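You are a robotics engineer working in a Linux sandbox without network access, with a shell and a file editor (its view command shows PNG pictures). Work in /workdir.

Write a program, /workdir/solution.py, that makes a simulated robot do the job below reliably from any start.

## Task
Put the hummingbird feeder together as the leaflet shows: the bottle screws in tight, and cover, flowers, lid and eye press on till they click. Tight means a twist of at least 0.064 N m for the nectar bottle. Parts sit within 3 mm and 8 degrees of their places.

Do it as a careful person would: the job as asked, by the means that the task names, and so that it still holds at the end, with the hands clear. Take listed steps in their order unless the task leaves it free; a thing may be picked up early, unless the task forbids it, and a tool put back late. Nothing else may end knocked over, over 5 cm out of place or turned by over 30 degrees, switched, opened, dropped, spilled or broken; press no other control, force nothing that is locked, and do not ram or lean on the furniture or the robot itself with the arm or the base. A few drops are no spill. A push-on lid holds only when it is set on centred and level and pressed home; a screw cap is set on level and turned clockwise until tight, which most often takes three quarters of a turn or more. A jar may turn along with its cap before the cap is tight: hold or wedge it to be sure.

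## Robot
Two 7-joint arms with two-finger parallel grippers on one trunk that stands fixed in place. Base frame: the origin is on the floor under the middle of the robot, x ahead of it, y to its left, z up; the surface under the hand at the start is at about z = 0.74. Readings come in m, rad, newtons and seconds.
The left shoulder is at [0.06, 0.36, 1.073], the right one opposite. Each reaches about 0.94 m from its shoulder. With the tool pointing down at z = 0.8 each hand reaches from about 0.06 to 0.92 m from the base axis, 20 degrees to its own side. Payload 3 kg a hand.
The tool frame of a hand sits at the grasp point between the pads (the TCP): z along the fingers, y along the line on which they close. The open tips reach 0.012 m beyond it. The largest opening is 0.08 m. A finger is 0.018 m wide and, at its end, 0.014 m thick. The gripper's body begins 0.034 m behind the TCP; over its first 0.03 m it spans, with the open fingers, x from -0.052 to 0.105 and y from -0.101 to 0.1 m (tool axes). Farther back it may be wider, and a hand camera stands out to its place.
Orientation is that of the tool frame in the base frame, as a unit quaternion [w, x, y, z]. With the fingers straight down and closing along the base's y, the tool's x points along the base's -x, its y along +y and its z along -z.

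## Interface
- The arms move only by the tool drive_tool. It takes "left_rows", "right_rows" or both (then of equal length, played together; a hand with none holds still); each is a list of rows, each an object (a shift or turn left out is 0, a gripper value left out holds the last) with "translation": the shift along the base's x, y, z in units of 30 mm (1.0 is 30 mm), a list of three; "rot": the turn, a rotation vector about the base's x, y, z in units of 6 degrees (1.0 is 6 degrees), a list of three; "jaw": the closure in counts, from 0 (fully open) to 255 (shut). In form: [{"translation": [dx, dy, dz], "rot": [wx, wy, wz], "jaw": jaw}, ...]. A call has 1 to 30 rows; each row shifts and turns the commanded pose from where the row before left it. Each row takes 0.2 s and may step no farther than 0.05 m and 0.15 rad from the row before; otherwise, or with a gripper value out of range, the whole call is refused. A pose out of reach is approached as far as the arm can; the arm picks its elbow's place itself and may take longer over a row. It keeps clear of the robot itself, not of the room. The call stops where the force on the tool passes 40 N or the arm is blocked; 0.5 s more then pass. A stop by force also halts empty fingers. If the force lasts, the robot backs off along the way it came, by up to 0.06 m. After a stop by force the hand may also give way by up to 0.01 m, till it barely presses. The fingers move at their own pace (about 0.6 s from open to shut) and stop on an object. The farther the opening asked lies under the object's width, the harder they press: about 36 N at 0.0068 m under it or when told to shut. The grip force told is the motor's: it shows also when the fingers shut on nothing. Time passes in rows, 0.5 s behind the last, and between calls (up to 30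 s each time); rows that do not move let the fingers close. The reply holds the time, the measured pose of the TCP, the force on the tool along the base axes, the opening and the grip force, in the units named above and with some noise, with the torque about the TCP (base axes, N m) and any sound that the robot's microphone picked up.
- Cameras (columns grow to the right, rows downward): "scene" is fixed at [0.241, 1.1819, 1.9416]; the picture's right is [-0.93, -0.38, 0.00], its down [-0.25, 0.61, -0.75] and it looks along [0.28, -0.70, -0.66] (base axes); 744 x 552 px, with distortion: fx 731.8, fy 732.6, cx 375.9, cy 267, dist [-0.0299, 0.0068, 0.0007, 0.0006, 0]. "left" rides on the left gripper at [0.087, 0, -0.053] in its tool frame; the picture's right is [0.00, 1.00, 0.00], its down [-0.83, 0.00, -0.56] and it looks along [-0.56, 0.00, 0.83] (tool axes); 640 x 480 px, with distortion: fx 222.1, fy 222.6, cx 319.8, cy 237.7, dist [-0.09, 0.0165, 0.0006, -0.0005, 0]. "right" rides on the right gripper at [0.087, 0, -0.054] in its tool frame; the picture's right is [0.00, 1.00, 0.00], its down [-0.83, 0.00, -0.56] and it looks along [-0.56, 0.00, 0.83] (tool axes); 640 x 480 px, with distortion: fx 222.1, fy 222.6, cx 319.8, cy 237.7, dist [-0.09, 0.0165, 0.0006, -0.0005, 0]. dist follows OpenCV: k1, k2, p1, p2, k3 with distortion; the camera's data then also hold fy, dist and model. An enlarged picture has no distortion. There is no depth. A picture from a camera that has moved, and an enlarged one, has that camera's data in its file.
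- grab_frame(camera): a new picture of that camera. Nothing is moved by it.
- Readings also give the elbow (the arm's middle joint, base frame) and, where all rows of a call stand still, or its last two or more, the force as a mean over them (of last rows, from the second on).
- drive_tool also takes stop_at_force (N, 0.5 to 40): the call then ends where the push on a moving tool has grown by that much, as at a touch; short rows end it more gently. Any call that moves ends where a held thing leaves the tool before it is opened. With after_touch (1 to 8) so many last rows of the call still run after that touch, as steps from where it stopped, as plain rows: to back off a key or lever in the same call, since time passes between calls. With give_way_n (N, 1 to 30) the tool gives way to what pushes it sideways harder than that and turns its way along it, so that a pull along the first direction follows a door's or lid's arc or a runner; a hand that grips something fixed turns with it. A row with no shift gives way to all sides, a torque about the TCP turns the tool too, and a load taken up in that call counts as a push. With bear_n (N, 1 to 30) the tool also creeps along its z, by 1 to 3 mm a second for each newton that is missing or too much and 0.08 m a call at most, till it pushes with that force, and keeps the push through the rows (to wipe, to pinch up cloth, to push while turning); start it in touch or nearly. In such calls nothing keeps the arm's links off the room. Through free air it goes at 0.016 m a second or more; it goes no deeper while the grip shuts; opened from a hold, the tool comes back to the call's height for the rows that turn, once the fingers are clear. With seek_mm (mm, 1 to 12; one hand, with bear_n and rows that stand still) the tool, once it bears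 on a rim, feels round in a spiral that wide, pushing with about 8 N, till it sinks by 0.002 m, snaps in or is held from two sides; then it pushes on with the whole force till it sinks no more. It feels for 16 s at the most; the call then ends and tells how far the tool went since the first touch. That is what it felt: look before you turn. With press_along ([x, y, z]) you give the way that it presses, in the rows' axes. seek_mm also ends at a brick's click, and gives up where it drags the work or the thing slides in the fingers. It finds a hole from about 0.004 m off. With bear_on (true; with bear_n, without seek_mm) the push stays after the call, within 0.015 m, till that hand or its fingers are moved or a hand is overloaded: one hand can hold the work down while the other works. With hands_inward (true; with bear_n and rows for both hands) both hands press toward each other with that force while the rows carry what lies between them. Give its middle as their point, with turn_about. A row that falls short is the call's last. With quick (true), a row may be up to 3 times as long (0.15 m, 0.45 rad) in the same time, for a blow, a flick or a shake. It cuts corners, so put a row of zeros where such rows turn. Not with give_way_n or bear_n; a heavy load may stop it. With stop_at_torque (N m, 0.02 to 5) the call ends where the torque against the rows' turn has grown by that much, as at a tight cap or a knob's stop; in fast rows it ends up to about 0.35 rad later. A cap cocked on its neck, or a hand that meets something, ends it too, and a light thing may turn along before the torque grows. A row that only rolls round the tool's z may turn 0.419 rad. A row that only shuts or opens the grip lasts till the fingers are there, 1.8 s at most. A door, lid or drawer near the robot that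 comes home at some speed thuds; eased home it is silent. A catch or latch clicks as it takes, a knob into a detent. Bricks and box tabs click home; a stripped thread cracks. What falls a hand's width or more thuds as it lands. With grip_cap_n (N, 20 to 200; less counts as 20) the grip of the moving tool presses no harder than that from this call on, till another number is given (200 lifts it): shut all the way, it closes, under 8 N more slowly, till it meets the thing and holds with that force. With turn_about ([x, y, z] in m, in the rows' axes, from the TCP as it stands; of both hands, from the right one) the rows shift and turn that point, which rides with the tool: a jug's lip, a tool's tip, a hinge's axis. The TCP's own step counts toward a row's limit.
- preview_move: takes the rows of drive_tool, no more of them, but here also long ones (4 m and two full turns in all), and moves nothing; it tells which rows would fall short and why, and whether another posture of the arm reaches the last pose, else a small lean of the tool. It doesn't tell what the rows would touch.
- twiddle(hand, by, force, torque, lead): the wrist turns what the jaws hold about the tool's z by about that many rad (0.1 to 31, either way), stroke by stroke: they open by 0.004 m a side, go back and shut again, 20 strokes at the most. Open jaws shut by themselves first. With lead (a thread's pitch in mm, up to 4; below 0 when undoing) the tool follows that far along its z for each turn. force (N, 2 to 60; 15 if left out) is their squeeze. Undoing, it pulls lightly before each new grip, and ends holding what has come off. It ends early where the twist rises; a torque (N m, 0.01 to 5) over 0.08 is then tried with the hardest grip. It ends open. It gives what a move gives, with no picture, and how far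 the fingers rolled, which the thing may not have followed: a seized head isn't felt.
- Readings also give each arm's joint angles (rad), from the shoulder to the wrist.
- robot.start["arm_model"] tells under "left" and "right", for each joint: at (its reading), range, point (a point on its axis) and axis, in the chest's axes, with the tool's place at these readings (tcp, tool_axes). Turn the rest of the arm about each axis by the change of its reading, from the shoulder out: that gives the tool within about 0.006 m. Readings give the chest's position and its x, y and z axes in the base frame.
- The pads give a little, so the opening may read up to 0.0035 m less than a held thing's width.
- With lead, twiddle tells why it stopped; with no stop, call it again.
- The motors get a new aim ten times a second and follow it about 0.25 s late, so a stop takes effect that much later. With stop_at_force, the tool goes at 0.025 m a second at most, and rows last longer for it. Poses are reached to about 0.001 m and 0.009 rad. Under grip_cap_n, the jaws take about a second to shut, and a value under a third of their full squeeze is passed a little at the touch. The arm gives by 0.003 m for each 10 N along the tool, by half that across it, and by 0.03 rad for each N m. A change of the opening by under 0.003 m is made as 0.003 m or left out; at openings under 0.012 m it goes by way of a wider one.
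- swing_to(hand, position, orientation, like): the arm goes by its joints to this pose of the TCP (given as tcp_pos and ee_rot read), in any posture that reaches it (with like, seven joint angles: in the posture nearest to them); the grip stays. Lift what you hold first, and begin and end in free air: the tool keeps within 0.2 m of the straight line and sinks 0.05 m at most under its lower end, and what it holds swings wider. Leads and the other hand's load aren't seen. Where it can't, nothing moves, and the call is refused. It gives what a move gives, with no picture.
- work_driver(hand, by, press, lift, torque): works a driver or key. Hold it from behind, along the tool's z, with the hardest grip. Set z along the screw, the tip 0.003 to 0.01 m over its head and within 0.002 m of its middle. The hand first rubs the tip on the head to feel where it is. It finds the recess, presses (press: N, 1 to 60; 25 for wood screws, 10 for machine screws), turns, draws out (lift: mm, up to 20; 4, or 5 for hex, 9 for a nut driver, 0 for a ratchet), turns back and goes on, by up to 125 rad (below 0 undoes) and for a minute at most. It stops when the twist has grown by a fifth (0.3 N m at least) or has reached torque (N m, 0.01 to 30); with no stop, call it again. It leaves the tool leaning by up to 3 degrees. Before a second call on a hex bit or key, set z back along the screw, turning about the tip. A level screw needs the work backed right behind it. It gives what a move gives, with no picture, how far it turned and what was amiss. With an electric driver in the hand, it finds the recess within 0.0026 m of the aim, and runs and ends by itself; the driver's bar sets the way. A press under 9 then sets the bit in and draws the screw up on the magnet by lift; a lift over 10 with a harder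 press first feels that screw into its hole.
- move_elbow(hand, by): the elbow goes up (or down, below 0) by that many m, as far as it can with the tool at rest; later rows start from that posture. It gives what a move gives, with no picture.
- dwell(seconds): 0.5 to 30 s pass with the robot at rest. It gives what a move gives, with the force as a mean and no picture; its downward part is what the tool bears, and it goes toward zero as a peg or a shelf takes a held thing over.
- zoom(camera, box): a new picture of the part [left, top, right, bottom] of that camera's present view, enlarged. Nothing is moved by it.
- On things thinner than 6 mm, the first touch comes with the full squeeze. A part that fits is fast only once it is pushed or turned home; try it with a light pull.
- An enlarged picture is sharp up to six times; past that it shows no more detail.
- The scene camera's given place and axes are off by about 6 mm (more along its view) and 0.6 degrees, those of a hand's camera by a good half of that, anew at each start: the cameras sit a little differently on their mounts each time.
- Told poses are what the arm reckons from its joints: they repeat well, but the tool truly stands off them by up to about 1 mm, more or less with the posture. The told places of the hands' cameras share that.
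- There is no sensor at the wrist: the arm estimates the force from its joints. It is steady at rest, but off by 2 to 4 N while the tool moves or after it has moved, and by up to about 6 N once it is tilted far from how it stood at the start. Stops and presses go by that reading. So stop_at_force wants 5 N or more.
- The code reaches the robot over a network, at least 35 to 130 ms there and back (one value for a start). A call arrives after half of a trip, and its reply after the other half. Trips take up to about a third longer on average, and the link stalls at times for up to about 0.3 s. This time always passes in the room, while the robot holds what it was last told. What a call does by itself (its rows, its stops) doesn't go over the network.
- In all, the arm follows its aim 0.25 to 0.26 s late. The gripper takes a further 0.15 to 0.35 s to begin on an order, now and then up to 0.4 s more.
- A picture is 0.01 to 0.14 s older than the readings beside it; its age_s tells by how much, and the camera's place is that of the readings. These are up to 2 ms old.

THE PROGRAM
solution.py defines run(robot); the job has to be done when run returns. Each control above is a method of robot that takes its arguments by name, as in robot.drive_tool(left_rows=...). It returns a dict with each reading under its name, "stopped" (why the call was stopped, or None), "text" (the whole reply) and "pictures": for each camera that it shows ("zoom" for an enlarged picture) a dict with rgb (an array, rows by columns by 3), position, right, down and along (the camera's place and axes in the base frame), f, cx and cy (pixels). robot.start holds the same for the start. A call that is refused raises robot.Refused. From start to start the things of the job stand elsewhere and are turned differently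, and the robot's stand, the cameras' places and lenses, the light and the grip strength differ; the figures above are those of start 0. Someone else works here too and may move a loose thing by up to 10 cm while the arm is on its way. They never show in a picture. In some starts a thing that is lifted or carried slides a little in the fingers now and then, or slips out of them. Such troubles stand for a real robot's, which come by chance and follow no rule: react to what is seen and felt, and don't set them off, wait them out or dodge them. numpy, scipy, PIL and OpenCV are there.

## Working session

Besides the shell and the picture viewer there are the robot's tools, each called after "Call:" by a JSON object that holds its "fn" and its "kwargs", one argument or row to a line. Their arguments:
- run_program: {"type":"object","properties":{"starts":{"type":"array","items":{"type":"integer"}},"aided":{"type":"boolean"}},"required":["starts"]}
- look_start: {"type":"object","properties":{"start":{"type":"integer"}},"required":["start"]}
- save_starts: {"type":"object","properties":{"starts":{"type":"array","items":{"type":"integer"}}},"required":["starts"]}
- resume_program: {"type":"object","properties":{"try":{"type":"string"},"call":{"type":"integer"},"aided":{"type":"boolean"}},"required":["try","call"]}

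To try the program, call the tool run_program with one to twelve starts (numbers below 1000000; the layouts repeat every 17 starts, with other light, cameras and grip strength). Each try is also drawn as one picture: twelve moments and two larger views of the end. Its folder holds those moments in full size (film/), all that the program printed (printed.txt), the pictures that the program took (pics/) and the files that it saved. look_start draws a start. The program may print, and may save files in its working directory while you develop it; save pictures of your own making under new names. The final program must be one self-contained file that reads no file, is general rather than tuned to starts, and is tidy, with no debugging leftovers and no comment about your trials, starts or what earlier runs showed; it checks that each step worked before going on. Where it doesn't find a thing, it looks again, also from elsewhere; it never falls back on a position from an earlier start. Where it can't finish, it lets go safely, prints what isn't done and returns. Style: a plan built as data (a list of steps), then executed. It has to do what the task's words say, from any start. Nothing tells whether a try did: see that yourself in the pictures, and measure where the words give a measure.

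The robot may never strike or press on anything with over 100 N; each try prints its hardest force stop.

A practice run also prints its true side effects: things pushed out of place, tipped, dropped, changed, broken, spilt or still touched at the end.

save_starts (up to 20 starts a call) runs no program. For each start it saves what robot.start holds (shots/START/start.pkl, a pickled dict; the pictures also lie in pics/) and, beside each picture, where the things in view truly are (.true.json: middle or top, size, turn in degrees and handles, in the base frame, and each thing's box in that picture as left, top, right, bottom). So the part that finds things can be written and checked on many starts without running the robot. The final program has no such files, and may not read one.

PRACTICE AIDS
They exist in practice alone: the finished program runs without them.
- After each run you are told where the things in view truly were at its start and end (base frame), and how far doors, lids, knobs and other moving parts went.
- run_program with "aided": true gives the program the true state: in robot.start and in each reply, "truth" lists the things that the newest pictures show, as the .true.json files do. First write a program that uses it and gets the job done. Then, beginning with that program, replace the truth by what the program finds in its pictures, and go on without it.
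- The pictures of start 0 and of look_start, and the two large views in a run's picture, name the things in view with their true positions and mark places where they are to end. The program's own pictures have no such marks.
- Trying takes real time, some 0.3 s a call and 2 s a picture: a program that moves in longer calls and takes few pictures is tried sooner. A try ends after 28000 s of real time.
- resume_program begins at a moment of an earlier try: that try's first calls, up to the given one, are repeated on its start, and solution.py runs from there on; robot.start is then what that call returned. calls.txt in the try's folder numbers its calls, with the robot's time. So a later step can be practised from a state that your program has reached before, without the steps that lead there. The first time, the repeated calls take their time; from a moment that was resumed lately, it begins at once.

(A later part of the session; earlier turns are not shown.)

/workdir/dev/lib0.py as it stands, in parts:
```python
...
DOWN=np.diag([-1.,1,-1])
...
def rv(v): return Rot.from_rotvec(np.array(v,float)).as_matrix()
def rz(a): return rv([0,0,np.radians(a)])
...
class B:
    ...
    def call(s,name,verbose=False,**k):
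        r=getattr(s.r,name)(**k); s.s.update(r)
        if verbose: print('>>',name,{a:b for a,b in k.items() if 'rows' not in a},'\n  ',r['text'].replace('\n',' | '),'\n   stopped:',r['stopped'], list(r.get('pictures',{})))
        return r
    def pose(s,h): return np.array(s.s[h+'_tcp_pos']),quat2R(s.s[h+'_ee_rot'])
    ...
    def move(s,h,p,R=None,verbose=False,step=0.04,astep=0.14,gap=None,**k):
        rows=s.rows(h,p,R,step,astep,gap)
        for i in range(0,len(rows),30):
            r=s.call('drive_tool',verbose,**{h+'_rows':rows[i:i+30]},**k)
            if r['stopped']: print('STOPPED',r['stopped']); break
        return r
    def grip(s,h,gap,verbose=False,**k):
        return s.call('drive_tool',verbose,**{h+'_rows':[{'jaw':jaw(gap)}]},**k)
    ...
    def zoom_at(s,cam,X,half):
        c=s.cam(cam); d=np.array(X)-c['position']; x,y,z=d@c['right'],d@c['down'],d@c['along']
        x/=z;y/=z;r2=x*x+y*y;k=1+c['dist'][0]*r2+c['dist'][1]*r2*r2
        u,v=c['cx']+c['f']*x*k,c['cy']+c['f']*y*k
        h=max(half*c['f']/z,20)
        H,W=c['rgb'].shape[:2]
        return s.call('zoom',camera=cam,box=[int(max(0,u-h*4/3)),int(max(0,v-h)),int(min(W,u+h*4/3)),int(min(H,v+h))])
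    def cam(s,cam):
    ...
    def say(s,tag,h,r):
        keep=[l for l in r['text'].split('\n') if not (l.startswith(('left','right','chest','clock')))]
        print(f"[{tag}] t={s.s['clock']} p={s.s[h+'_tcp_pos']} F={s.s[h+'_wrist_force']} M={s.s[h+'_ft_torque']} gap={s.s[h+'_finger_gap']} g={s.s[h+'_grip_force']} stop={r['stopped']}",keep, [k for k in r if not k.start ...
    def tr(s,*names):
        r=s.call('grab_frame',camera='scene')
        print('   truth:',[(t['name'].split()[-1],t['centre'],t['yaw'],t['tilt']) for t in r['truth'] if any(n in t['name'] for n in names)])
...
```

Call:
{"fn": "run_program", "kwargs": {
  "starts": [2],
  "aided": true
}}

```text
start 2: the program ran to its end; ended at 109 s after 93 calls; force stops 0; side effects: none; picture: runs/007_start2/film.png
truly, at the start (base frame, m): feeder basin middle [0.74, -0.01, 0.754], turned -90.0 degrees; float valve middle [0.618, 0.049, 0.751], turned -102.0 degrees; feeder cover middle [0.83, 0.191, 0.757], turned -83.0 degrees; feeder flower middle [0.704, 0.158, 0.752], turned 93.0 degrees; feeder flower middle [0.552, -0.259, 0.752], turned -56.0 degrees; feeder flower middle [0.569, -0.356, 0.752], turned -100.0 degrees; feeder flower middle [0.898, -0.065, 0.752], turned -48.0 degrees; feeder flower middle [0.916, -0.207, 0.752], turned -75.0 degrees; nectar bottle middle [0.553, -0.164, 0.766], turned -101.0 degrees; bottle lid middle [0.674, 0.354, 0.751], turned 24.0 degrees; hanging eye middle [0.583, -0.019, 0.747], turned 47.0 degrees; parts board middle [0.67, -0.255, 0.751], turned -90.0 degrees; parts board middle [0.82, -0.225, 0.751], turned -90.0 degrees
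truly, at the end (base frame, m): feeder basin middle [0.741, -0.011, 0.754], turned -90.0 degrees; float valve middle [0.742, -0.011, 0.755], turned -101.0 degrees; feeder cover middle [0.741, -0.011, 0.777], turned -82.0 degrees; feeder flower middle [0.704, 0.158, 0.752], turned 93.0 degrees; feeder flower middle [0.552, -0.259, 0.752], turned -56.0 degrees; feeder flower middle [0.569, -0.356, 0.752], turned -100.0 degrees; feeder flower middle [0.898, -0.065, 0.752], turned -48.0 degrees; feeder flower middle [0.916, -0.207, 0.752], turned -75.0 degrees; nectar bottle middle [0.553, -0.164, 0.766], turned -101.0 degrees; bottle lid middle [0.674, 0.354, 0.751], turned 24.0 degrees; hanging eye middle [0.583, -0.019, 0.747], turned 47.0 degrees; parts board middle [0.82, -0.225, 0.751], turned -90.0 degrees; parts board middle [0.67, -0.255, 0.751], turned -90.0 degrees; leaflet middle [1.069, -0.011, 0.873], turned -84.0 degrees
topped in row 12 (left hand): the force on the tool changed by as much as was asked; the commanded pose now lies on the row's line, as far along as the tool got
[cover down] t=94.8 p=[0.7402, -0.0102, 0.7908] F=[-0.2, -0.1, -1.0] M=[0.09, 0.07, -0.11] gap=0.0414 g=31.8 stop=stopped in row 12 (left hand): the force on the tool changed by as much as was asked; the commanded pose now lies on the row's line, as far along as the tool got ["stopped in row 12 (left hand): the force on the tool changed by as much as was asked; the commanded pose now lies on the row's line, as far along as the tool got"] []
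   truth: [('basin', [0.74, -0.01, 0.754], -90.0, 0), ('cover', [0.74, -0.01, 0.778], -82.0, 0)]
[push 1] t=95.8 p=[0.7399, -0.0097, 0.7908] F=[0.2, -1.5, 1.8] M=[0.17, 0.05, -0.11] gap=0.0414 g=32.0 stop=None [] []
[push 2] t=96.7 p=[0.7397, -0.0097, 0.7906] F=[-0.7, -1.0, 3.5] M=[0.18, 0.07, -0.11] gap=0.0414 g=32.5 stop=None [] []
[push 3] t=97.5 p=[0.7401, -0.0099, 0.7905] F=[-1.2, -0.7, 4.9] M=[0.2, 0.1, -0.12] gap=0.0414 g=32.0 stop=None [] []
[push 4] t=98.4 p=[0.7404, -0.0099, 0.7905] F=[-2.7, 0.0, 7.1] M=[0.19, 0.11, -0.1] gap=0.0414 g=32.4 stop=None [] []
[push 5] t=99.2 p=[0.7405, -0.01, 0.7905] F=[-2.1, -0.4, 6.5] M=[0.21, 0.1, -0.11] gap=0.0414 g=32.2 stop=None [] []
[push 6] t=100.1 p=[0.7405, -0.01, 0.7905] F=[-1.7, -1.2, 7.8] M=[0.22, 0.11, -0.11] gap=0.0414 g=32.0 stop=None [] []
[push 7] t=100.9 p=[0.7405, -0.0099, 0.7905] F=[-2.3, -1.0, 9.3] M=[0.23, 0.15, -0.11] gap=0.0414 g=31.3 stop=None [] []
[push 8] t=101.8 p=[0.7406, -0.01, 0.7905] F=[-3.0, -0.5, 10.8] M=[0.23, 0.18, -0.12] gap=0.0414 g=32.0 stop=None [] []
[push 9] t=102.6 p=[0.7407, -0.0101, 0.7904] F=[-3.6, -0.2, 12.4] M=[0.24, 0.17, -0.12] gap=0.0414 g=32.3 stop=None [] []
[push 10] t=103.5 p=[0.741, -0.0102, 0.7903] F=[-4.2, 0.1, 14.0] M=[0.26, 0.18, -0.11] gap=0.0414 g=32.4 stop=None [] []
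[push 11] t=104.3 p=[0.741, -0.0103, 0.7903] F=[-3.3, 0.8, 15.2] M=[0.28, 0.17, -0.12] gap=0.0414 g=31.8 stop=None [] []
[push 12] t=105.2 p=[0.7412, -0.0104, 0.7903] F=[-4.4, 1.5, 17.1] M=[0.28, 0.14, -0.11] gap=0.0414 g=31.7 stop=None [] []
[push 13] t=106.0 p=[0.7415, -0.0106, 0.7901] F=[-4.9, 1.8, 18.5] M=[0.27, 0.12, -0.1] gap=0.0414 g=31.8 stop=None [] []
[open] t=107.9 p=[0.7414, -0.0104, 0.7893] F=[1.0, -0.4, 0.2] M=[0.16, 0.13, -0.14] gap=0.0603 g=0.0 stop=None ['heard: snap'] ['heard']
   truth: [('basin', [0.741, -0.011, 0.754], -90.0, 0), ('cover', [0.741, -0.011, 0.777], -82.0, 0)]
```

```bash
cd /workdir; python3 - <<'E'
s=open('dev/lib0.py').read()
s=s.replace("""stop={r['stopped']}",keep,""","""stop={(r['stopped'] or '')[:70]}",[l for l in keep if l!=r['stopped']],""")
s=s.replace("print('STOPPED',r['stopped'])","print('STOPPED',r['stopped'][:100])")
open('dev/lib0.py','w').write(s)
E
cat > dev/e6.py <<'E'
def run(robot):
    b=B(robot); b.cam('left'); h='left'; Z=np.array([0,0,1.]); data=[]
    def keep(tag,h,r,X=None):
        data.append(dict(tag=tag,hand=h,pic=r['pictures']['zoom'],tcp=b.s[h+'_tcp_pos'],rot=b.s[h+'_ee_rot'],gap=b.s[h+'_finger_gap'],X=X))
    def snap(tag,h,X,half):
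        b.call('dwell',seconds=0.5); keep(tag,h,b.zoom_at(h,X,half),X)
    basin=np.array([.7412,-.0107,.74])
    f=np.array([.704,.158,.74]); R=rz(-46)@DOWN
    b.move(h,f+Z*0.09,R,gap=0.04); b.move(h,f+Z*0.026,R)
    b.say('grip flower',h,b.grip(h,0)); b.move(h,f+Z*0.09); snap('held flower',h,f+Z*0.076,0.02)
    a=np.radians(-82+216); hole=basin+0.043*np.array([np.cos(a),np.sin(a),0])
    b.move(h,hole+Z*0.09,R); b.move(h,hole+Z*0.065,R)
    b.say('flower down',h,b.move(h,hole+Z*0.04,step=0.002,stop_at_force=5)); b.tr('flower')
    b.say('flower press',h,b.move(h,hole+Z*0.034,step=0.002,stop_at_force=28)); b.tr('flower','basin')
    b.say('open',h,b.grip(h,0.032)); b.move(h,hole+Z*0.12); snap('seated flower',h,hole+Z*0.04,0.03); b.tr('flower','basin')
    b.move(h,[0.6,0.35,0.95],DOWN)
    h='right'; c=np.array([0.553,-0.164,0.766]); n=np.array([np.cos(np.radians(-101)),np.sin(np.radians(-101)),0])
    R0=rz(-101+180)@DOWN   # camera towards the neck
    R=rv(np.cross(Z,n)*-np.radians(35))@R0
    print(R[:,2],R[:,0])
    g=c-n*0.035
    b.move(h,g+Z*0.13,R,gap=0.08); b.move(h,g,R,stop_at_force=10); b.say('grip bottle',h,b.grip(h,0)); b.move(h,g+Z*0.13); b.tr('bottle')
    snap('held bottle',h,c+Z*0.13,0.06)
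    Rv=rv(np.cross(Z,n)*np.radians(90))@R
    b.move(h,g+Z*0.20,Rv); b.tr('bottle')
    b.move(h,basin+Z*0.18); b.tr('bottle'); snap('held bottle',h,basin+Z*0.09,0.05)
    b.move('left',[0.70,0.2,0.85],rz(-100)@rv([0,np.radians(-40),0])@DOWN); snap('held bottle side','left',basin+Z*0.13,0.075)
    b.say('bottle down',h,b.move(h,basin+Z*0.11,step=0.003,stop_at_force=5)); b.tr('bottle','basin');snap('held bottle side','left',basin+Z*0.05,0.04)
    pickle.dump(data,open('data.pkl','wb'))
E
cat dev/lib0.py dev/e6.py > solution.py; tail -3 runs/007_start2/calls.txt
```

```text
91 107.9 s drive_tool
92 109.1 s drive_tool
93 109.2 s grab_frame
```

Call:
{"fn": "resume_program", "kwargs": {
  "try": "007_start2",
  "call": 93,
  "aided": true
}}

```text
start 2: the program ran to its end; ended at 161 s after 40 calls; force stops 0; side effects: feeder bottle is still touched; picture: runs/008_start2/film.png
truly, at the start (base frame, m): feeder basin middle [0.74, -0.01, 0.754], turned -90.0 degrees; float valve middle [0.618, 0.049, 0.751], turned -102.0 degrees; feeder cover middle [0.83, 0.191, 0.757], turned -83.0 degrees; feeder flower middle [0.704, 0.158, 0.752], turned 93.0 degrees; feeder flower middle [0.552, -0.259, 0.752], turned -56.0 degrees; feeder flower middle [0.569, -0.356, 0.752], turned -100.0 degrees; feeder flower middle [0.898, -0.065, 0.752], turned -48.0 degrees; feeder flower middle [0.916, -0.207, 0.752], turned -75.0 degrees; nectar bottle middle [0.553, -0.164, 0.766], turned -101.0 degrees; bottle lid middle [0.674, 0.354, 0.751], turned 24.0 degrees; hanging eye middle [0.583, -0.019, 0.747], turned 47.0 degrees; parts board middle [0.67, -0.255, 0.751], turned -90.0 degrees; parts board middle [0.82, -0.225, 0.751], turned -90.0 degrees
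truly, at the end (base frame, m): feeder basin middle [0.742, -0.011, 0.754], turned -89.0 degrees; float valve middle [0.742, -0.01, 0.756], turned -100.0 degrees; feeder cover middle [0.742, -0.011, 0.777], turned -82.0 degrees; feeder flower middle [0.712, 0.02, 0.775], turned 93.0 degrees; feeder flower middle [0.898, -0.065, 0.752], turned -48.0 degrees; feeder flower middle [0.916, -0.207, 0.752], turned -75.0 degrees; nectar bottle middle [0.742, -0.011, 0.843], turned -98.0 degrees; bottle lid middle [0.674, 0.354, 0.751], turned 24.0 degrees; hanging eye middle [0.583, -0.019, 0.747], turned 47.0 degrees; parts board middle [0.82, -0.225, 0.751], turned -90.0 degrees; parts board middle [0.67, -0.255, 0.751], turned -90.0 degrees; leaflet middle [1.069, -0.011, 0.873], turned -84.0 degrees
[grip flower] t=113.8 p=[0.7042, 0.1571, 0.7661] F=[0.5, 0.0, 0.4] M=[0.1, 0.22, -0.14] gap=0.0225 g=31.4 stop= [] []
STOPPED stopped in row 11 (left hand): the force on the tool changed by as much as was asked; the commanded 
[flower down] t=121.4 p=[0.7117, 0.0201, 0.7895] F=[0.0, -0.1, -0.4] M=[0.17, -0.11, 0.16] gap=0.0225 g=31.2 stop=stopped in row 11 (left hand): the force on the tool changed by as muc ['heard: snap'] ['heard']
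   truth: [('flower', [0.711, 0.02, 0.775], 93.0, 0), ('flower', [0.552, -0.259, 0.752], -56.0, 0), ('flower', [0.569, -0.356, 0.752], -100.0, 0), ('flower', [0.898, -0.065, 0.752], -48.0, 0), ('flower', [0.916, -0.207, 0.752], -75.0, 0)]
[flower press] t=123.8 p=[0.7139, 0.0193, 0.788] F=[-4.5, 2.2, 21.0] M=[0.21, 0.03, 0.03] gap=0.0225 g=31.8 stop= [] []
   truth: [('basin', [0.743, -0.012, 0.754], -90.0, 0), ('flower', [0.713, 0.019, 0.775], 93.0, 0), ('flower', [0.552, -0.259, 0.752], -56.0, 0), ('flower', [0.569, -0.356, 0.752], -100.0, 0), ('flower', [0.898, -0.065, 0.752], -48.0, 0), ('flower', [0.916, -0.207, 0.752], -75.0, 0)]
[open] t=125.8 p=[0.714, 0.0193, 0.7878] F=[0.5, 0.0, 1.2] M=[0.14, -0.05, 0.0] gap=0.0327 g=0.2 stop= [] []
   truth: [('basin', [0.743, -0.011, 0.754], -89.0, 0), ('flower', [0.713, 0.019, 0.775], 93.0, 0), ('flower', [0.552, -0.259, 0.752], -56.0, 0), ('flower', [0.569, -0.356, 0.752], -100.0, 0), ('flower', [0.898, -0.065, 0.752], -48.0, 0), ('flower', [0.916, -0.207, 0.752], -75.0, 0)]
[-0.10944354 -0.56303822 -0.81915204] [-0.15630158 -0.80410191  0.57357644]
[grip bottle] t=141.6 p=[0.56, -0.1297, 0.7662] F=[1.2, -1.0, 0.6] M=[0.02, -0.12, 0.12] gap=0.0516 g=32.1 stop= [] []
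   truth: [('bottle', [0.552, -0.164, 0.896], -14.0, 90), ('lid', [0.674, 0.354, 0.751], 24.0, 0)]
   truth: [('bottle', [0.56, -0.129, 0.93], -98.0, 0), ('lid', [0.674, 0.354, 0.751], 24.0, 0)]
   truth: [('bottle', [0.741, -0.011, 0.884], -99.0, 0), ('lid', [0.674, 0.354, 0.751], 24.0, 0)]
STOPPED stopped in row 16 (right hand): the force on the tool changed by as much as was asked; the commanded
[bottle down] t=159.6 p=[0.7416, -0.0105, 0.8781] F=[-2.1, -3.1, -0.9] M=[0.15, -0.12, -0.31] gap=0.0516 g=32.3 stop=stopped in row 16 (right hand): the force on the tool changed by as mu [] []
   truth: [('basin', [0.742, -0.011, 0.754], -90.0, 0), ('bottle', [0.742, -0.011, 0.843], -98.0, 0), ('lid', [0.674, 0.354, 0.751], 24.0, 0)]
```

```bash
cd /workdir; cat > /tmp/v2.py <<'E'
import pickle,sys,cv2,numpy as np
ims=[]
for a in sys.argv[2:]:
    run,tag,ks=a.split(':')
    import glob
    D=[d for d in pickle.load(open(glob.glob(f'/workdir/runs/{run}*/data.pkl')[0],'rb')) if tag in d['tag']]
    w=int(sys.argv[1])
    for k in (map(int,ks.split(',')) if ks else range(len(D))):
        if k<len(D): ims.append(cv2.resize(D[k]['pic']['rgb'],(w,w*3//4),interpolation=cv2.INTER_AREA))
while len(ims)%4: ims.append(ims[0]*0)
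cv2.imwrite('/tmp/a.png',np.vstack([np.hstack(ims[i:i+4]) for i in range(0,len(ims),4)])[...,::-1])
E
python3 /tmp/v2.py 480 008:: 007:bottle:0,1,3,4 007:basin:1,5
```

```text
(no output)
```

View /tmp/a.png

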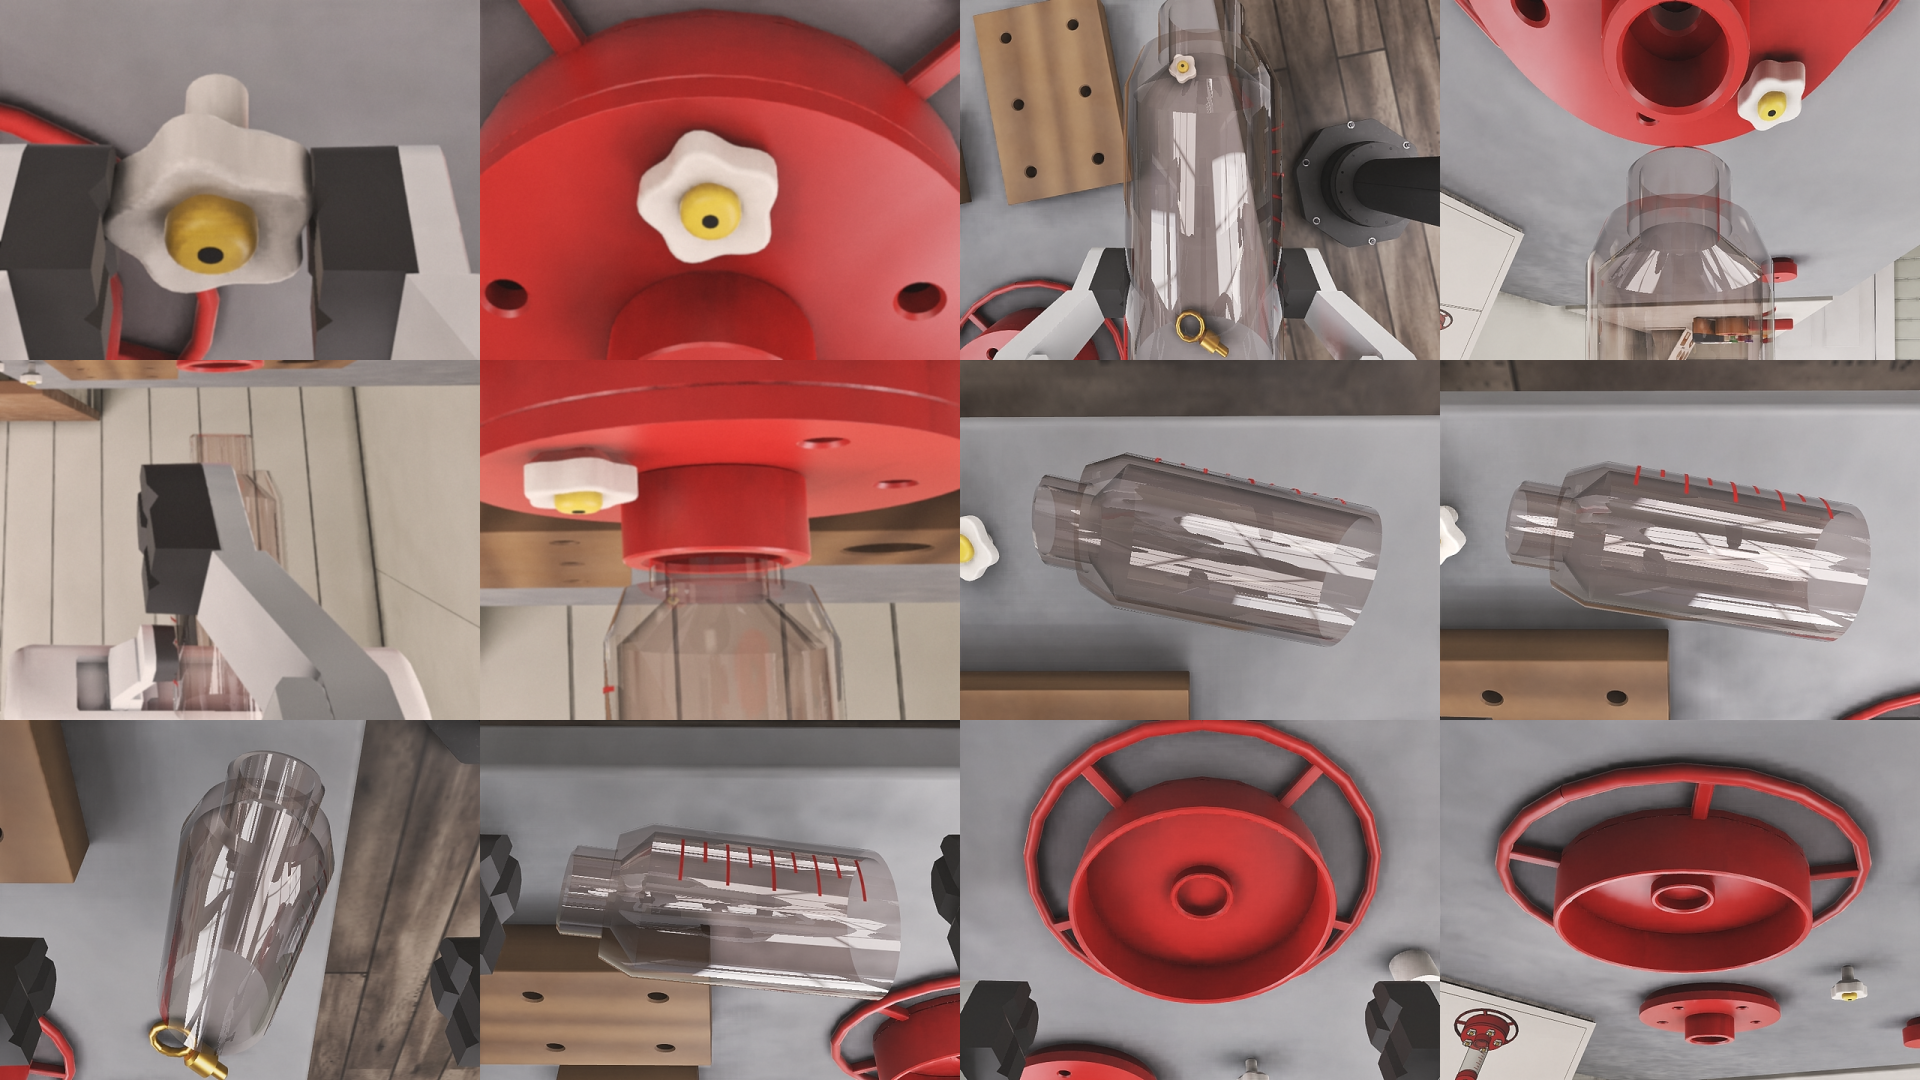

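```bash
cd /workdir; tail -2 runs/008_start2/calls.txt; cat > dev/e7.py <<'E'
def run(robot):
    b=B(robot); b.cam('left'); h='right'; Z=np.array([0,0,1.]); data=[]
    def keep(tag,h,r,X=None):
        data.append(dict(tag=tag,hand=h,pic=r['pictures']['zoom'],tcp=b.s[h+'_tcp_pos'],rot=b.s[h+'_ee_rot'],gap=b.s[h+'_finger_gap'],X=X))
    def snap(tag,h,X,half):
        b.call('dwell',seconds=0.5); keep(tag,h,b.zoom_at(h,X,half),X)
    basin=np.array([.742,-.0107,.74])
    b.say('open',h,b.grip(h,0.08)); b.tr('nectar','basin')
    p,R=b.pose(h); b.move(h,p-R[:,2]*0.03+Z*0.04); R=rz(170)@DOWN; b.move(h,basin+Z*0.21,R);snap('standing bottle',h,basin+Z*0.15,0.04)
    b.move(h,basin+Z*0.147,stop_at_force=8); b.say('grip',h,b.grip(h,0)); b.tr('nectar','basin')
    for k in range(11):
        r=b.call('drive_tool',right_rows=[{'rot':[0,0,-2]}]*2+[{}]*2,bear_n=5); b.say(f'turn {k}',h,r); b.tr('nectar','basin')
    snap('held bottle side','left',basin+Z*0.05,0.04)
    pickle.dump(data,open('data.pkl','wb'))
E
cat dev/lib0.py dev/e7.py > solution.py
```

```text
132 160.9 s dwell
133 161.0 s zoom
```

Call:
{"fn": "resume_program", "kwargs": {
  "try": "008_start2",
  "call": 133,
  "aided": true
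}}

```text
start 2: the program ran to its end; ended at 193 s after 36 calls; force stops 0; side effects: feeder bottle is still touched; picture: runs/009_start2/film.png
truly, at the start (base frame, m): feeder basin middle [0.74, -0.01, 0.754], turned -90.0 degrees; float valve middle [0.618, 0.049, 0.751], turned -102.0 degrees; feeder cover middle [0.83, 0.191, 0.757], turned -83.0 degrees; feeder flower middle [0.704, 0.158, 0.752], turned 93.0 degrees; feeder flower middle [0.552, -0.259, 0.752], turned -56.0 degrees; feeder flower middle [0.569, -0.356, 0.752], turned -100.0 degrees; feeder flower middle [0.898, -0.065, 0.752], turned -48.0 degrees; feeder flower middle [0.916, -0.207, 0.752], turned -75.0 degrees; nectar bottle middle [0.553, -0.164, 0.766], turned -101.0 degrees; bottle lid middle [0.674, 0.354, 0.751], turned 24.0 degrees; hanging eye middle [0.583, -0.019, 0.747], turned 47.0 degrees; parts board middle [0.67, -0.255, 0.751], turned -90.0 degrees; parts board middle [0.82, -0.225, 0.751], turned -90.0 degrees
truly, at the end (base frame, m): feeder basin middle [0.741, -0.01, 0.754], turned -91.0 degrees; float valve middle [0.741, -0.009, 0.755], turned -101.0 degrees; feeder cover middle [0.741, -0.01, 0.777], turned -83.0 degrees; feeder flower middle [0.712, 0.022, 0.775], turned 92.0 degrees; feeder flower middle [0.552, -0.259, 0.752], turned -56.0 degrees; feeder flower middle [0.569, -0.356, 0.752], turned -100.0 degrees; feeder flower middle [0.898, -0.065, 0.752], turned -48.0 degrees; feeder flower middle [0.916, -0.207, 0.752], turned -75.0 degrees; nectar bottle middle [0.741, -0.01, 0.84], turned -2.0 degrees; bottle lid middle [0.674, 0.354, 0.751], turned 24.0 degrees; hanging eye middle [0.583, -0.019, 0.747], turned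 47.0 degrees; parts board middle [0.82, -0.225, 0.751], turned -90.0 degrees; parts board middle [0.67, -0.255, 0.751], turned -90.0 degrees; leaflet middle [1.069, -0.011, 0.873], turned -84.0 degrees
0519 g=32.8 stop= [] []
   truth: [('basin', [0.743, -0.01, 0.754], -89.0, 0), ('bottle', [0.743, -0.01, 0.842], -98.0, 0)]
[turn 0] t=175.2 p=[0.7421, -0.0103, 0.8864] F=[-0.6, -1.0, 5.7] M=[0.03, -0.03, 0.09] gap=0.0519 g=31.3 stop= [] []
   truth: [('basin', [0.743, -0.01, 0.754], -89.0, 0), ('bottle', [0.743, -0.01, 0.842], -123.0, 0)]
[turn 1] t=176.8 p=[0.7418, -0.0104, 0.8862] F=[2.2, -0.9, 6.3] M=[0.11, -0.02, 0.02] gap=0.0519 g=31.9 stop= [] []
   truth: [('basin', [0.742, -0.011, 0.754], -90.0, 0), ('bottle', [0.742, -0.011, 0.842], -147.0, 0)]
[turn 2] t=178.4 p=[0.7419, -0.0104, 0.886] F=[-0.7, 0.1, 5.4] M=[-0.03, -0.12, 0.0] gap=0.0519 g=32.1 stop= [] []
   truth: [('basin', [0.742, -0.011, 0.754], -90.0, 0), ('bottle', [0.742, -0.011, 0.842], -170.0, 0)]
[turn 3] t=180.1 p=[0.7416, -0.0104, 0.886] F=[1.4, 0.6, 7.1] M=[0.0, 0.09, 0.0] gap=0.0519 g=31.8 stop= [] []
   truth: [('basin', [0.741, -0.011, 0.754], -90.0, 0), ('bottle', [0.741, -0.011, 0.841], 165.0, 0)]
[turn 4] t=181.7 p=[0.742, -0.0105, 0.8858] F=[-0.9, -1.8, 6.0] M=[0.04, 0.07, 0.11] gap=0.0519 g=32.1 stop= [] []
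   truth: [('basin', [0.741, -0.011, 0.754], -90.0, 0), ('bottle', [0.741, -0.011, 0.841], 141.0, 0)]
[turn 5] t=183.2 p=[0.7422, -0.0108, 0.8857] F=[0.8, -1.8, 4.4] M=[0.0, 0.15, 0.05] gap=0.0519 g=32.6 stop= [] []
   truth: [('basin', [0.741, -0.011, 0.754], -90.0, 0), ('bottle', [0.741, -0.011, 0.841], 117.0, 0)]
[turn 6] t=184.8 p=[0.7424, -0.011, 0.8855] F=[0.2, -0.9, 5.3] M=[-0.09, 0.06, 0.11] gap=0.0519 g=31.9 stop= [] []
   truth: [('basin', [0.741, -0.011, 0.754], -90.0, 0), ('bottle', [0.741, -0.011, 0.841], 94.0, 0)]
[turn 7] t=186.4 p=[0.7423, -0.0108, 0.8853] F=[-0.5, -0.1, 3.6] M=[-0.25, -0.12, -0.13] gap=0.0519 g=31.9 stop= [] []
   truth: [('basin', [0.741, -0.01, 0.754], -91.0, 0), ('bottle', [0.741, -0.01, 0.841], 69.0, 0)]
[turn 8] t=188.0 p=[0.7421, -0.0107, 0.8851] F=[-0.1, -0.2, 5.7] M=[-0.18, 0.05, 0.04] gap=0.0519 g=31.9 stop= [] []
   truth: [('basin', [0.741, -0.01, 0.754], -91.0, 0), ('bottle', [0.741, -0.01, 0.84], 46.0, 0)]
[turn 9] t=189.6 p=[0.7418, -0.0108, 0.8849] F=[0.5, -2.3, 5.5] M=[0.0, 0.0, 0.03] gap=0.0519 g=31.9 stop= [] []
   truth: [('basin', [0.741, -0.01, 0.754], -91.0, 0), ('bottle', [0.741, -0.01, 0.84], 22.0, 0)]
[turn 10] t=191.2 p=[0.7414, -0.0108, 0.8848] F=[-0.9, -0.3, 5.2] M=[-0.05, 0.12, 0.1] gap=0.0519 g=31.5 stop= [] []
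   truth: [('basin', [0.741, -0.01, 0.754], -91.0, 0), ('bottle', [0.741, -0.01, 0.84], -2.0, 0)]
```

```bash
cd /workdir; tail -2 runs/009_start2/calls.txt; cat > dev/e8.py <<'E'
def run(robot):
    b=B(robot); b.cam('left'); h='right'; Z=np.array([0,0,1.]); data=[]
    b.say('open',h,b.grip(h,0.065))
    for k in range(3): b.call('drive_tool',right_rows=[{'rot':[0,0,3]}]*5)
    b.say('grip',h,b.grip(h,0)); b.tr('nectar','basin')
    for k in range(22):
        r=b.call('drive_tool',right_rows=[{'rot':[0,0,-1]}]*2+[{}]*3,bear_n=6); b.say(f'turn {k}',h,r); b.tr('nectar','basin')
E
cat dev/lib0.py dev/e8.py > solution.py
```

```text
168 192.5 s dwell
169 192.8 s zoom
```

Call:
{"fn": "resume_program", "kwargs": {
  "try": "009_start2",
  "call": 169,
  "aided": true
}}

```text
start 2: the program ran to its end; ended at 242 s after 53 calls; force stops 0; side effects: feeder bottle is still touched; picture: runs/010_start2/film.png
truly, at the start (base frame, m): feeder basin middle [0.74, -0.01, 0.754], turned -90.0 degrees; float valve middle [0.618, 0.049, 0.751], turned -102.0 degrees; feeder cover middle [0.83, 0.191, 0.757], turned -83.0 degrees; feeder flower middle [0.704, 0.158, 0.752], turned 93.0 degrees; feeder flower middle [0.552, -0.259, 0.752], turned -56.0 degrees; feeder flower middle [0.569, -0.356, 0.752], turned -100.0 degrees; feeder flower middle [0.898, -0.065, 0.752], turned -48.0 degrees; feeder flower middle [0.916, -0.207, 0.752], turned -75.0 degrees; nectar bottle middle [0.553, -0.164, 0.766], turned -101.0 degrees; bottle lid middle [0.674, 0.354, 0.751], turned 24.0 degrees; hanging eye middle [0.583, -0.019, 0.747], turned 47.0 degrees; parts board middle [0.67, -0.255, 0.751], turned -90.0 degrees; parts board middle [0.82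, -0.225, 0.751], turned -90.0 degrees
truly, at the end (base frame, m): feeder basin middle [0.742, -0.01, 0.754], turned -91.0 degrees; float valve middle [0.742, -0.009, 0.755], turned -102.0 degrees; feeder cover middle [0.742, -0.01, 0.777], turned -84.0 degrees; feeder flower middle [0.713, 0.022, 0.775], turned 91.0 degrees; feeder flower middle [0.552, -0.259, 0.752], turned -56.0 degrees; feeder flower middle [0.569, -0.356, 0.752], turned -100.0 degrees; feeder flower middle [0.898, -0.065, 0.752], turned -48.0 degrees; feeder flower middle [0.916, -0.207, 0.752], turned -75.0 degrees; nectar bottle middle [0.742, -0.01, 0.838], turned 94.0 degrees; bottle lid middle [0.674, 0.354, 0.751], turned 24.0 degrees; hanging eye middle [0.583, -0.019, 0.747], turned 47.0 degrees; parts board middle [0.82, -0.225, 0.751], turned -90.0 degrees; parts board middle [0.67, -0.255, 0.751], turned -90.0 degrees; leaflet middle [1.069, -0.011, 0.873], turned -84.0 degrees
 g=32.1 stop= [] []
   truth: [('basin', [0.742, -0.01, 0.754], -91.0, 0), ('bottle', [0.742, -0.01, 0.839], -135.0, 0)]
[turn 11] t=223.3 p=[0.7422, -0.01, 0.8815] F=[-1.4, -0.9, 5.4] M=[-0.06, -0.06, 0.08] gap=0.0519 g=32.1 stop= [] []
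   truth: [('basin', [0.742, -0.01, 0.754], -91.0, 0), ('bottle', [0.742, -0.01, 0.839], -146.0, 0)]
[turn 12] t=225.1 p=[0.7418, -0.0101, 0.8814] F=[-0.4, -0.5, 6.2] M=[0.1, 0.15, -0.07] gap=0.0519 g=31.8 stop= [] []
   truth: [('basin', [0.742, -0.01, 0.754], -91.0, 0), ('bottle', [0.742, -0.01, 0.839], -158.0, 0)]
[turn 13] t=226.9 p=[0.7422, -0.0101, 0.8813] F=[-0.5, -1.3, 5.3] M=[0.03, 0.02, -0.01] gap=0.0519 g=32.1 stop= [] []
   truth: [('basin', [0.742, -0.01, 0.754], -91.0, 0), ('bottle', [0.742, -0.01, 0.839], -170.0, 0)]
[turn 14] t=228.8 p=[0.7422, -0.01, 0.8812] F=[-1.1, -1.8, 5.6] M=[-0.12, -0.02, 0.04] gap=0.0519 g=31.8 stop= [] []
   truth: [('basin', [0.742, -0.01, 0.754], -91.0, 0), ('bottle', [0.742, -0.01, 0.838], 177.0, 0)]
[turn 15] t=230.6 p=[0.7422, -0.01, 0.8809] F=[-2.5, -1.4, 6.3] M=[0.07, -0.1, 0.02] gap=0.0519 g=31.8 stop= [] []
   truth: [('basin', [0.742, -0.01, 0.754], -91.0, 0), ('bottle', [0.742, -0.01, 0.838], 166.0, 0)]
[turn 16] t=232.4 p=[0.7421, -0.01, 0.8807] F=[-0.2, 0.0, 7.2] M=[-0.04, 0.11, -0.04] gap=0.0519 g=32.1 stop= [] []
   truth: [('basin', [0.742, -0.01, 0.754], -91.0, 0), ('bottle', [0.742, -0.01, 0.838], 154.0, 0)]
[turn 17] t=234.2 p=[0.7422, -0.01, 0.8807] F=[-1.2, -1.0, 6.6] M=[0.09, -0.01, 0.03] gap=0.0519 g=32.2 stop= [] []
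   truth: [('basin', [0.742, -0.01, 0.754], -91.0, 0), ('bottle', [0.742, -0.01, 0.838], 142.0, 0)]
[turn 18] t=236.0 p=[0.7419, -0.01, 0.8806] F=[1.3, -1.5, 5.8] M=[0.03, -0.09, 0.07] gap=0.0519 g=31.6 stop= [] []
   truth: [('basin', [0.742, -0.01, 0.754], -91.0, 0), ('bottle', [0.742, -0.01, 0.838], 130.0, 0)]
[turn 19] t=237.8 p=[0.7421, -0.01, 0.8805] F=[0.2, -1.4, 6.3] M=[0.06, 0.09, 0.02] gap=0.0519 g=32.3 stop= [] []
   truth: [('basin', [0.742, -0.01, 0.754], -91.0, 0), ('bottle', [0.742, -0.01, 0.838], 118.0, 0)]
[turn 20] t=239.6 p=[0.7422, -0.01, 0.8804] F=[-1.2, -1.9, 6.7] M=[0.09, 0.08, 0.03] gap=0.0519 g=31.5 stop= [] []
   truth: [('basin', [0.742, -0.01, 0.754], -91.0, 0), ('bottle', [0.742, -0.01, 0.838], 106.0, 0)]
[turn 21] t=241.4 p=[0.7422, -0.01, 0.8804] F=[-1.1, -0.3, 6.1] M=[-0.13, -0.05, 0.03] gap=0.0519 g=32.5 stop= [] []
   truth: [('basin', [0.742, -0.01, 0.754], -91.0, 0), ('bottle', [0.742, -0.01, 0.838], 94.0, 0)]
```

```bash
cd /workdir; cat runs/010_start2/printed.txt | paste - - | sed 's/gap=.*stop=//; s/truth://' | cut -c1-260
```

```text
[open] t=194.9 p=[0.7413, -0.0108, 0.8844] F=[-0.6, 0.0, 1.1] M=[0.02, -0.11, 0.11]  [] []
    [('basin', [0.741, -0.011, 0.754], -91.0, 0), ('bottle', [0.741, -0.011, 0.84], -2.0, 0)]	[turn 0] t=203.6 p=[0.7417, -0.0106, 0.8827] F=[0.4, -0.7, 5.9] M=[-0.13, 0.18, 0.0]  [] []
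    [('basin', [0.741, -0.01, 0.754], -91.0, 0), ('bottle', [0.741, -0.01, 0.84], -14.0, 0)]	[turn 1] t=205.3 p=[0.742, -0.0103, 0.8826] F=[0.1, -1.0, 5.9] M=[-0.2, 0.09, 0.02]  [] []
    [('basin', [0.742, -0.01, 0.754], -91.0, 0), ('bottle', [0.742, -0.01, 0.84], -26.0, 0)]	[turn 2] t=207.1 p=[0.742, -0.0102, 0.8825] F=[1.1, -0.7, 6.4] M=[0.03, 0.05, 0.05]  [] []
    [('basin', [0.742, -0.01, 0.754], -91.0, 0), ('bottle', [0.742, -0.01, 0.84], -38.0, 0)]	[turn 3] t=208.9 p=[0.7422, -0.01, 0.8824] F=[-0.3, -1.2, 7.1] M=[-0.12, 0.17, 0.01]  [] []
    [('basin', [0.742, -0.01, 0.754], -91.0, 0), ('bottle', [0.742, -0.01, 0.84], -50.0, 0)]	[turn 4] t=210.7 p=[0.7422, -0.0101, 0.8823] F=[-0.7, -1.2, 6.4] M=[-0.02, -0.01, 0.12]  [] []
    [('basin', [0.742, -0.01, 0.754], -91.0, 0), ('bottle', [0.742, -0.01, 0.839], -62.0, 0)]	[turn 5] t=212.5 p=[0.7421, -0.0103, 0.8822] F=[-0.8, -2.3, 5.3] M=[0.17, 0.09, 0.12]  [] []
    [('basin', [0.742, -0.01, 0.754], -91.0, 0), ('bottle', [0.742, -0.01, 0.839], -74.0, 0)]	[turn 6] t=214.3 p=[0.7422, -0.0101, 0.8821] F=[-0.7, -1.3, 4.9] M=[-0.12, 0.07, 0.15]  [] []
    [('basin', [0.742, -0.01, 0.754], -91.0, 0), ('bottle', [0.742, -0.01, 0.839], -86.0, 0)]	[turn 7] t=216.1 p=[0.7422, -0.01, 0.882] F=[-0.8, -2.0, 6.4] M=[0.14, 0.04, -0.05]  [] []
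    [('basin', [0.742, -0.01, 0.754], -91.0, 0), ('bottle', [0.742, -0.01, 0.839], -99.0, 0)]	[turn 8] t=217.9 p=[0.7422, -0.01, 0.8819] F=[-1.3, -2.7, 6.9] M=[0.06, 0.11, -0.02]  [] []
    [('basin', [0.742, -0.01, 0.754], -91.0, 0), ('bottle', [0.742, -0.01, 0.839], -110.0, 0)]	[turn 9] t=219.7 p=[0.7422, -0.0099, 0.8817] F=[-0.7, -1.3, 5.9] M=[-0.07, -0.03, -0.01]  [] []
    [('basin', [0.742, -0.01, 0.754], -91.0, 0), ('bottle', [0.742, -0.01, 0.839], -122.0, 0)]	[turn 10] t=221.5 p=[0.7422, -0.0101, 0.8816] F=[-0.6, 1.4, 5.5] M=[-0.2, -0.05, 0.14]  [] []
    [('basin', [0.742, -0.01, 0.754], -91.0, 0), ('bottle', [0.742, -0.01, 0.839], -135.0, 0)]	[turn 11] t=223.3 p=[0.7422, -0.01, 0.8815] F=[-1.4, -0.9, 5.4] M=[-0.06, -0.06, 0.08]  [] []
    [('basin', [0.742, -0.01, 0.754], -91.0, 0), ('bottle', [0.742, -0.01, 0.839], -146.0, 0)]	[turn 12] t=225.1 p=[0.7418, -0.0101, 0.8814] F=[-0.4, -0.5, 6.2] M=[0.1, 0.15, -0.07]  [] []
    [('basin', [0.742, -0.01, 0.754], -91.0, 0), ('bottle', [0.742, -0.01, 0.839], -158.0, 0)]	[turn 13] t=226.9 p=[0.7422, -0.0101, 0.8813] F=[-0.5, -1.3, 5.3] M=[0.03, 0.02, -0.01]  [] []
    [('basin', [0.742, -0.01, 0.754], -91.0, 0), ('bottle', [0.742, -0.01, 0.839], -170.0, 0)]	[turn 14] t=228.8 p=[0.7422, -0.01, 0.8812] F=[-1.1, -1.8, 5.6] M=[-0.12, -0.02, 0.04]  [] []
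    [('basin', [0.742, -0.01, 0.754], -91.0, 0), ('bottle', [0.742, -0.01, 0.838], 177.0, 0)]	[turn 15] t=230.6 p=[0.7422, -0.01, 0.8809] F=[-2.5, -1.4, 6.3] M=[0.07, -0.1, 0.02]  [] []
    [('basin', [0.742, -0.01, 0.754], -91.0, 0), ('bottle', [0.742, -0.01, 0.838], 166.0, 0)]	[turn 16] t=232.4 p=[0.7421, -0.01, 0.8807] F=[-0.2, 0.0, 7.2] M=[-0.04, 0.11, -0.04]  [] []
    [('basin', [0.742, -0.01, 0.754], -91.0, 0), ('bottle', [0.742, -0.01, 0.838], 154.0, 0)]	[turn 17] t=234.2 p=[0.7422, -0.01, 0.8807] F=[-1.2, -1.0, 6.6] M=[0.09, -0.01, 0.03]  [] []
    [('basin', [0.742, -0.01, 0.754], -91.0, 0), ('bottle', [0.742, -0.01, 0.838], 142.0, 0)]	[turn 18] t=236.0 p=[0.7419, -0.01, 0.8806] F=[1.3, -1.5, 5.8] M=[0.03, -0.09, 0.07]  [] []
    [('basin', [0.742, -0.01, 0.754], -91.0, 0), ('bottle', [0.742, -0.01, 0.838], 130.0, 0)]	[turn 19] t=237.8 p=[0.7421, -0.01, 0.8805] F=[0.2, -1.4, 6.3] M=[0.06, 0.09, 0.02]  [] []
    [('basin', [0.742, -0.01, 0.754], -91.0, 0), ('bottle', [0.742, -0.01, 0.838], 118.0, 0)]	[turn 20] t=239.6 p=[0.7422, -0.01, 0.8804] F=[-1.2, -1.9, 6.7] M=[0.09, 0.08, 0.03]  [] []
    [('basin', [0.742, -0.01, 0.754], -91.0, 0), ('bottle', [0.742, -0.01, 0.838], 106.0, 0)]	[turn 21] t=241.4 p=[0.7422, -0.01, 0.8804] F=[-1.1, -0.3, 6.1] M=[-0.13, -0.05, 0.03]  [] []
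    [('basin', [0.742, -0.01, 0.754], -91.0, 0), ('bottle', [0.742, -0.01, 0.838], 94.0, 0)]	
```

```bash
cd /workdir; cat > dev/e9.py <<'E'
def run(robot):
    b=B(robot); b.cam('left'); h='right'; Z=np.array([0,0,1.]); data=[]
    b.say('open',h,b.grip(h,0.06))
    for k in range(2): b.call('drive_tool',right_rows=[{'rot':[0,0,3]}]*5)
    for k in range(3):
        r=b.call('twiddle',hand=h,by=6,force=15,torque=0.1,lead=2.5); b.say(f'tw {k}',h,r); print(r['stopped']); b.tr('nectar','basin')
E
cat dev/lib0.py dev/e9.py > solution.py
```

```text
(no output)
```

Call:
{"fn": "resume_program", "kwargs": {
  "try": "010_start2",
  "call": 222,
  "aided": true
}}

```text
start 2: the program ran to its end; ended at 328 s after 11 calls; force stops 0; side effects: none; picture: runs/011_start2/film.png
truly, at the start (base frame, m): feeder basin middle [0.74, -0.01, 0.754], turned -90.0 degrees; float valve middle [0.618, 0.049, 0.751], turned -102.0 degrees; feeder cover middle [0.83, 0.191, 0.757], turned -83.0 degrees; feeder flower middle [0.704, 0.158, 0.752], turned 93.0 degrees; feeder flower middle [0.552, -0.259, 0.752], turned -56.0 degrees; feeder flower middle [0.569, -0.356, 0.752], turned -100.0 degrees; feeder flower middle [0.898, -0.065, 0.752], turned -48.0 degrees; feeder flower middle [0.916, -0.207, 0.752], turned -75.0 degrees; nectar bottle middle [0.553, -0.164, 0.766], turned -101.0 degrees; bottle lid middle [0.674, 0.354, 0.751], turned 24.0 degrees; hanging eye middle [0.583, -0.019, 0.747], turned 47.0 degrees; parts board middle [0.67, -0.255, 0.751], turned -90.0 degrees; parts board middle [0.82, -0.225, 0.751], turned -90.0 degrees
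truly, at the end (base frame, m): feeder basin middle [0.74, -0.008, 0.754], turned 140.0 degrees; float valve middle [0.74, -0.007, 0.755], turned 130.0 degrees; feeder cover middle [0.74, -0.008, 0.777], turned 148.0 degrees; feeder flower middle [0.783, -0.005, 0.775], turned -37.0 degrees; feeder flower middle [0.552, -0.259, 0.752], turned -56.0 degrees; feeder flower middle [0.569, -0.356, 0.752], turned -100.0 degrees; feeder flower middle [0.898, -0.065, 0.752], turned -48.0 degrees; feeder flower middle [0.916, -0.207, 0.752], turned -75.0 degrees; nectar bottle middle [0.74, -0.008, 0.836], turned 141.0 degrees; bottle lid middle [0.674, 0.354, 0.751], turned 24.0 degrees; hanging eye middle [0.583, -0.019, 0.747], turned 47.0 degrees; parts board middle [0.82, -0.225, 0.751], turned -90.0 degrees; parts board middle [0.67, -0.255, 0.751], turned -90.0 degrees; leaflet middle [1.069, -0.011, 0.873], turned -84.0 degrees
[open] t=244.0 p=[0.7422, -0.01, 0.8802] F=[0.1, 0.4, 0.6] M=[-0.09, -0.11, 0.03] gap=0.06 g=0.0 stop= [] []
[tw 0] t=267.7 p=[0.7409, -0.0093, 0.8751] F=[-1.0, -0.2, 0.3] M=[-0.03, -0.18, -0.05] gap=0.066 g=0.0 stop= ['fingers rolled: 6.004', 'strokes: 3'] ['fingers rolled', 'strokes']
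None
   truth: [('basin', [0.74, -0.008, 0.754], 102.0, 0), ('bottle', [0.74, -0.008, 0.836], 109.0, 0)]
[tw 1] t=298.1 p=[0.7411, -0.0083, 0.875] F=[-0.4, -1.7, -1.1] M=[0.05, -0.09, 0.0] gap=0.066 g=0.0 stop= ['fingers rolled: 6.004', 'strokes: 3'] ['fingers rolled', 'strokes']
None
   truth: [('basin', [0.74, -0.008, 0.754], 123.0, 0), ('bottle', [0.74, -0.008, 0.836], 125.0, 0)]
[tw 2] t=328.0 p=[0.7412, -0.0088, 0.875] F=[0.3, -1.1, -0.4] M=[0.16, 0.02, 0.07] gap=0.066 g=0.1 stop= ['fingers rolled: 6.004', 'strokes: 3'] ['fingers rolled', 'strokes']
None
   truth: [('basin', [0.74, -0.008, 0.754], 140.0, 0), ('bottle', [0.74, -0.008, 0.836], 141.0, 0)]
```

```bash
cd /workdir; cat > dev/e10.py <<'E'
def run(robot):
    b=B(robot); b.cam('left'); h='right'; Z=np.array([0,0,1.]); data=[]
    def rel():
        T={t['name']:t for t in b.call('grab_frame',camera='scene')['truth']}
        return T['nectar bottle']['yaw'],T['feeder basin']['yaw'],(T['nectar bottle']['yaw']-T['feeder basin']['yaw']+180)%360-180,T['nectar bottle']['centre']
    def tq(n=12):
        M=[b.call('dwell',seconds=0.5)['right_ft_torque'][2] for _ in range(n)]
        return f'Mz={np.mean(M):.3f}+-{np.std(M):.3f} F={b.s["right_wrist_force"]} yaw={np.degrees(np.arctan2(*b.pose(h)[1][1::-1,0])):.1f}'
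    b.say('open',h,b.grip(h,0.06))
    for k in range(3): b.call('drive_tool',right_rows=[{'rot':[0,0,3]}]*5)
    b.grip(h,0)
    b.call('drive_tool',right_rows=[{'rot':[0,0,-2]}]*12+[{}]*2,bear_n=5,bear_on=True); print(rel(),tq())
    for f in (3,3,3,3,3,3,3,6,6,10,10,15,15,20,20,25,25,30,30):
        r=b.call('drive_tool',right_rows=[{}]*4+[{'rot':[0,0,-0.5]}]*2+[{}]*1,bear_n=f,bear_on=True); print(f,r.get('heard'),r['stopped'],rel(),tq())
    b.say('open',h,b.grip(h,0.06)); print(rel(),tq())
E
cat dev/lib0.py dev/e10.py > solution.py
```

```text
(no output)
```

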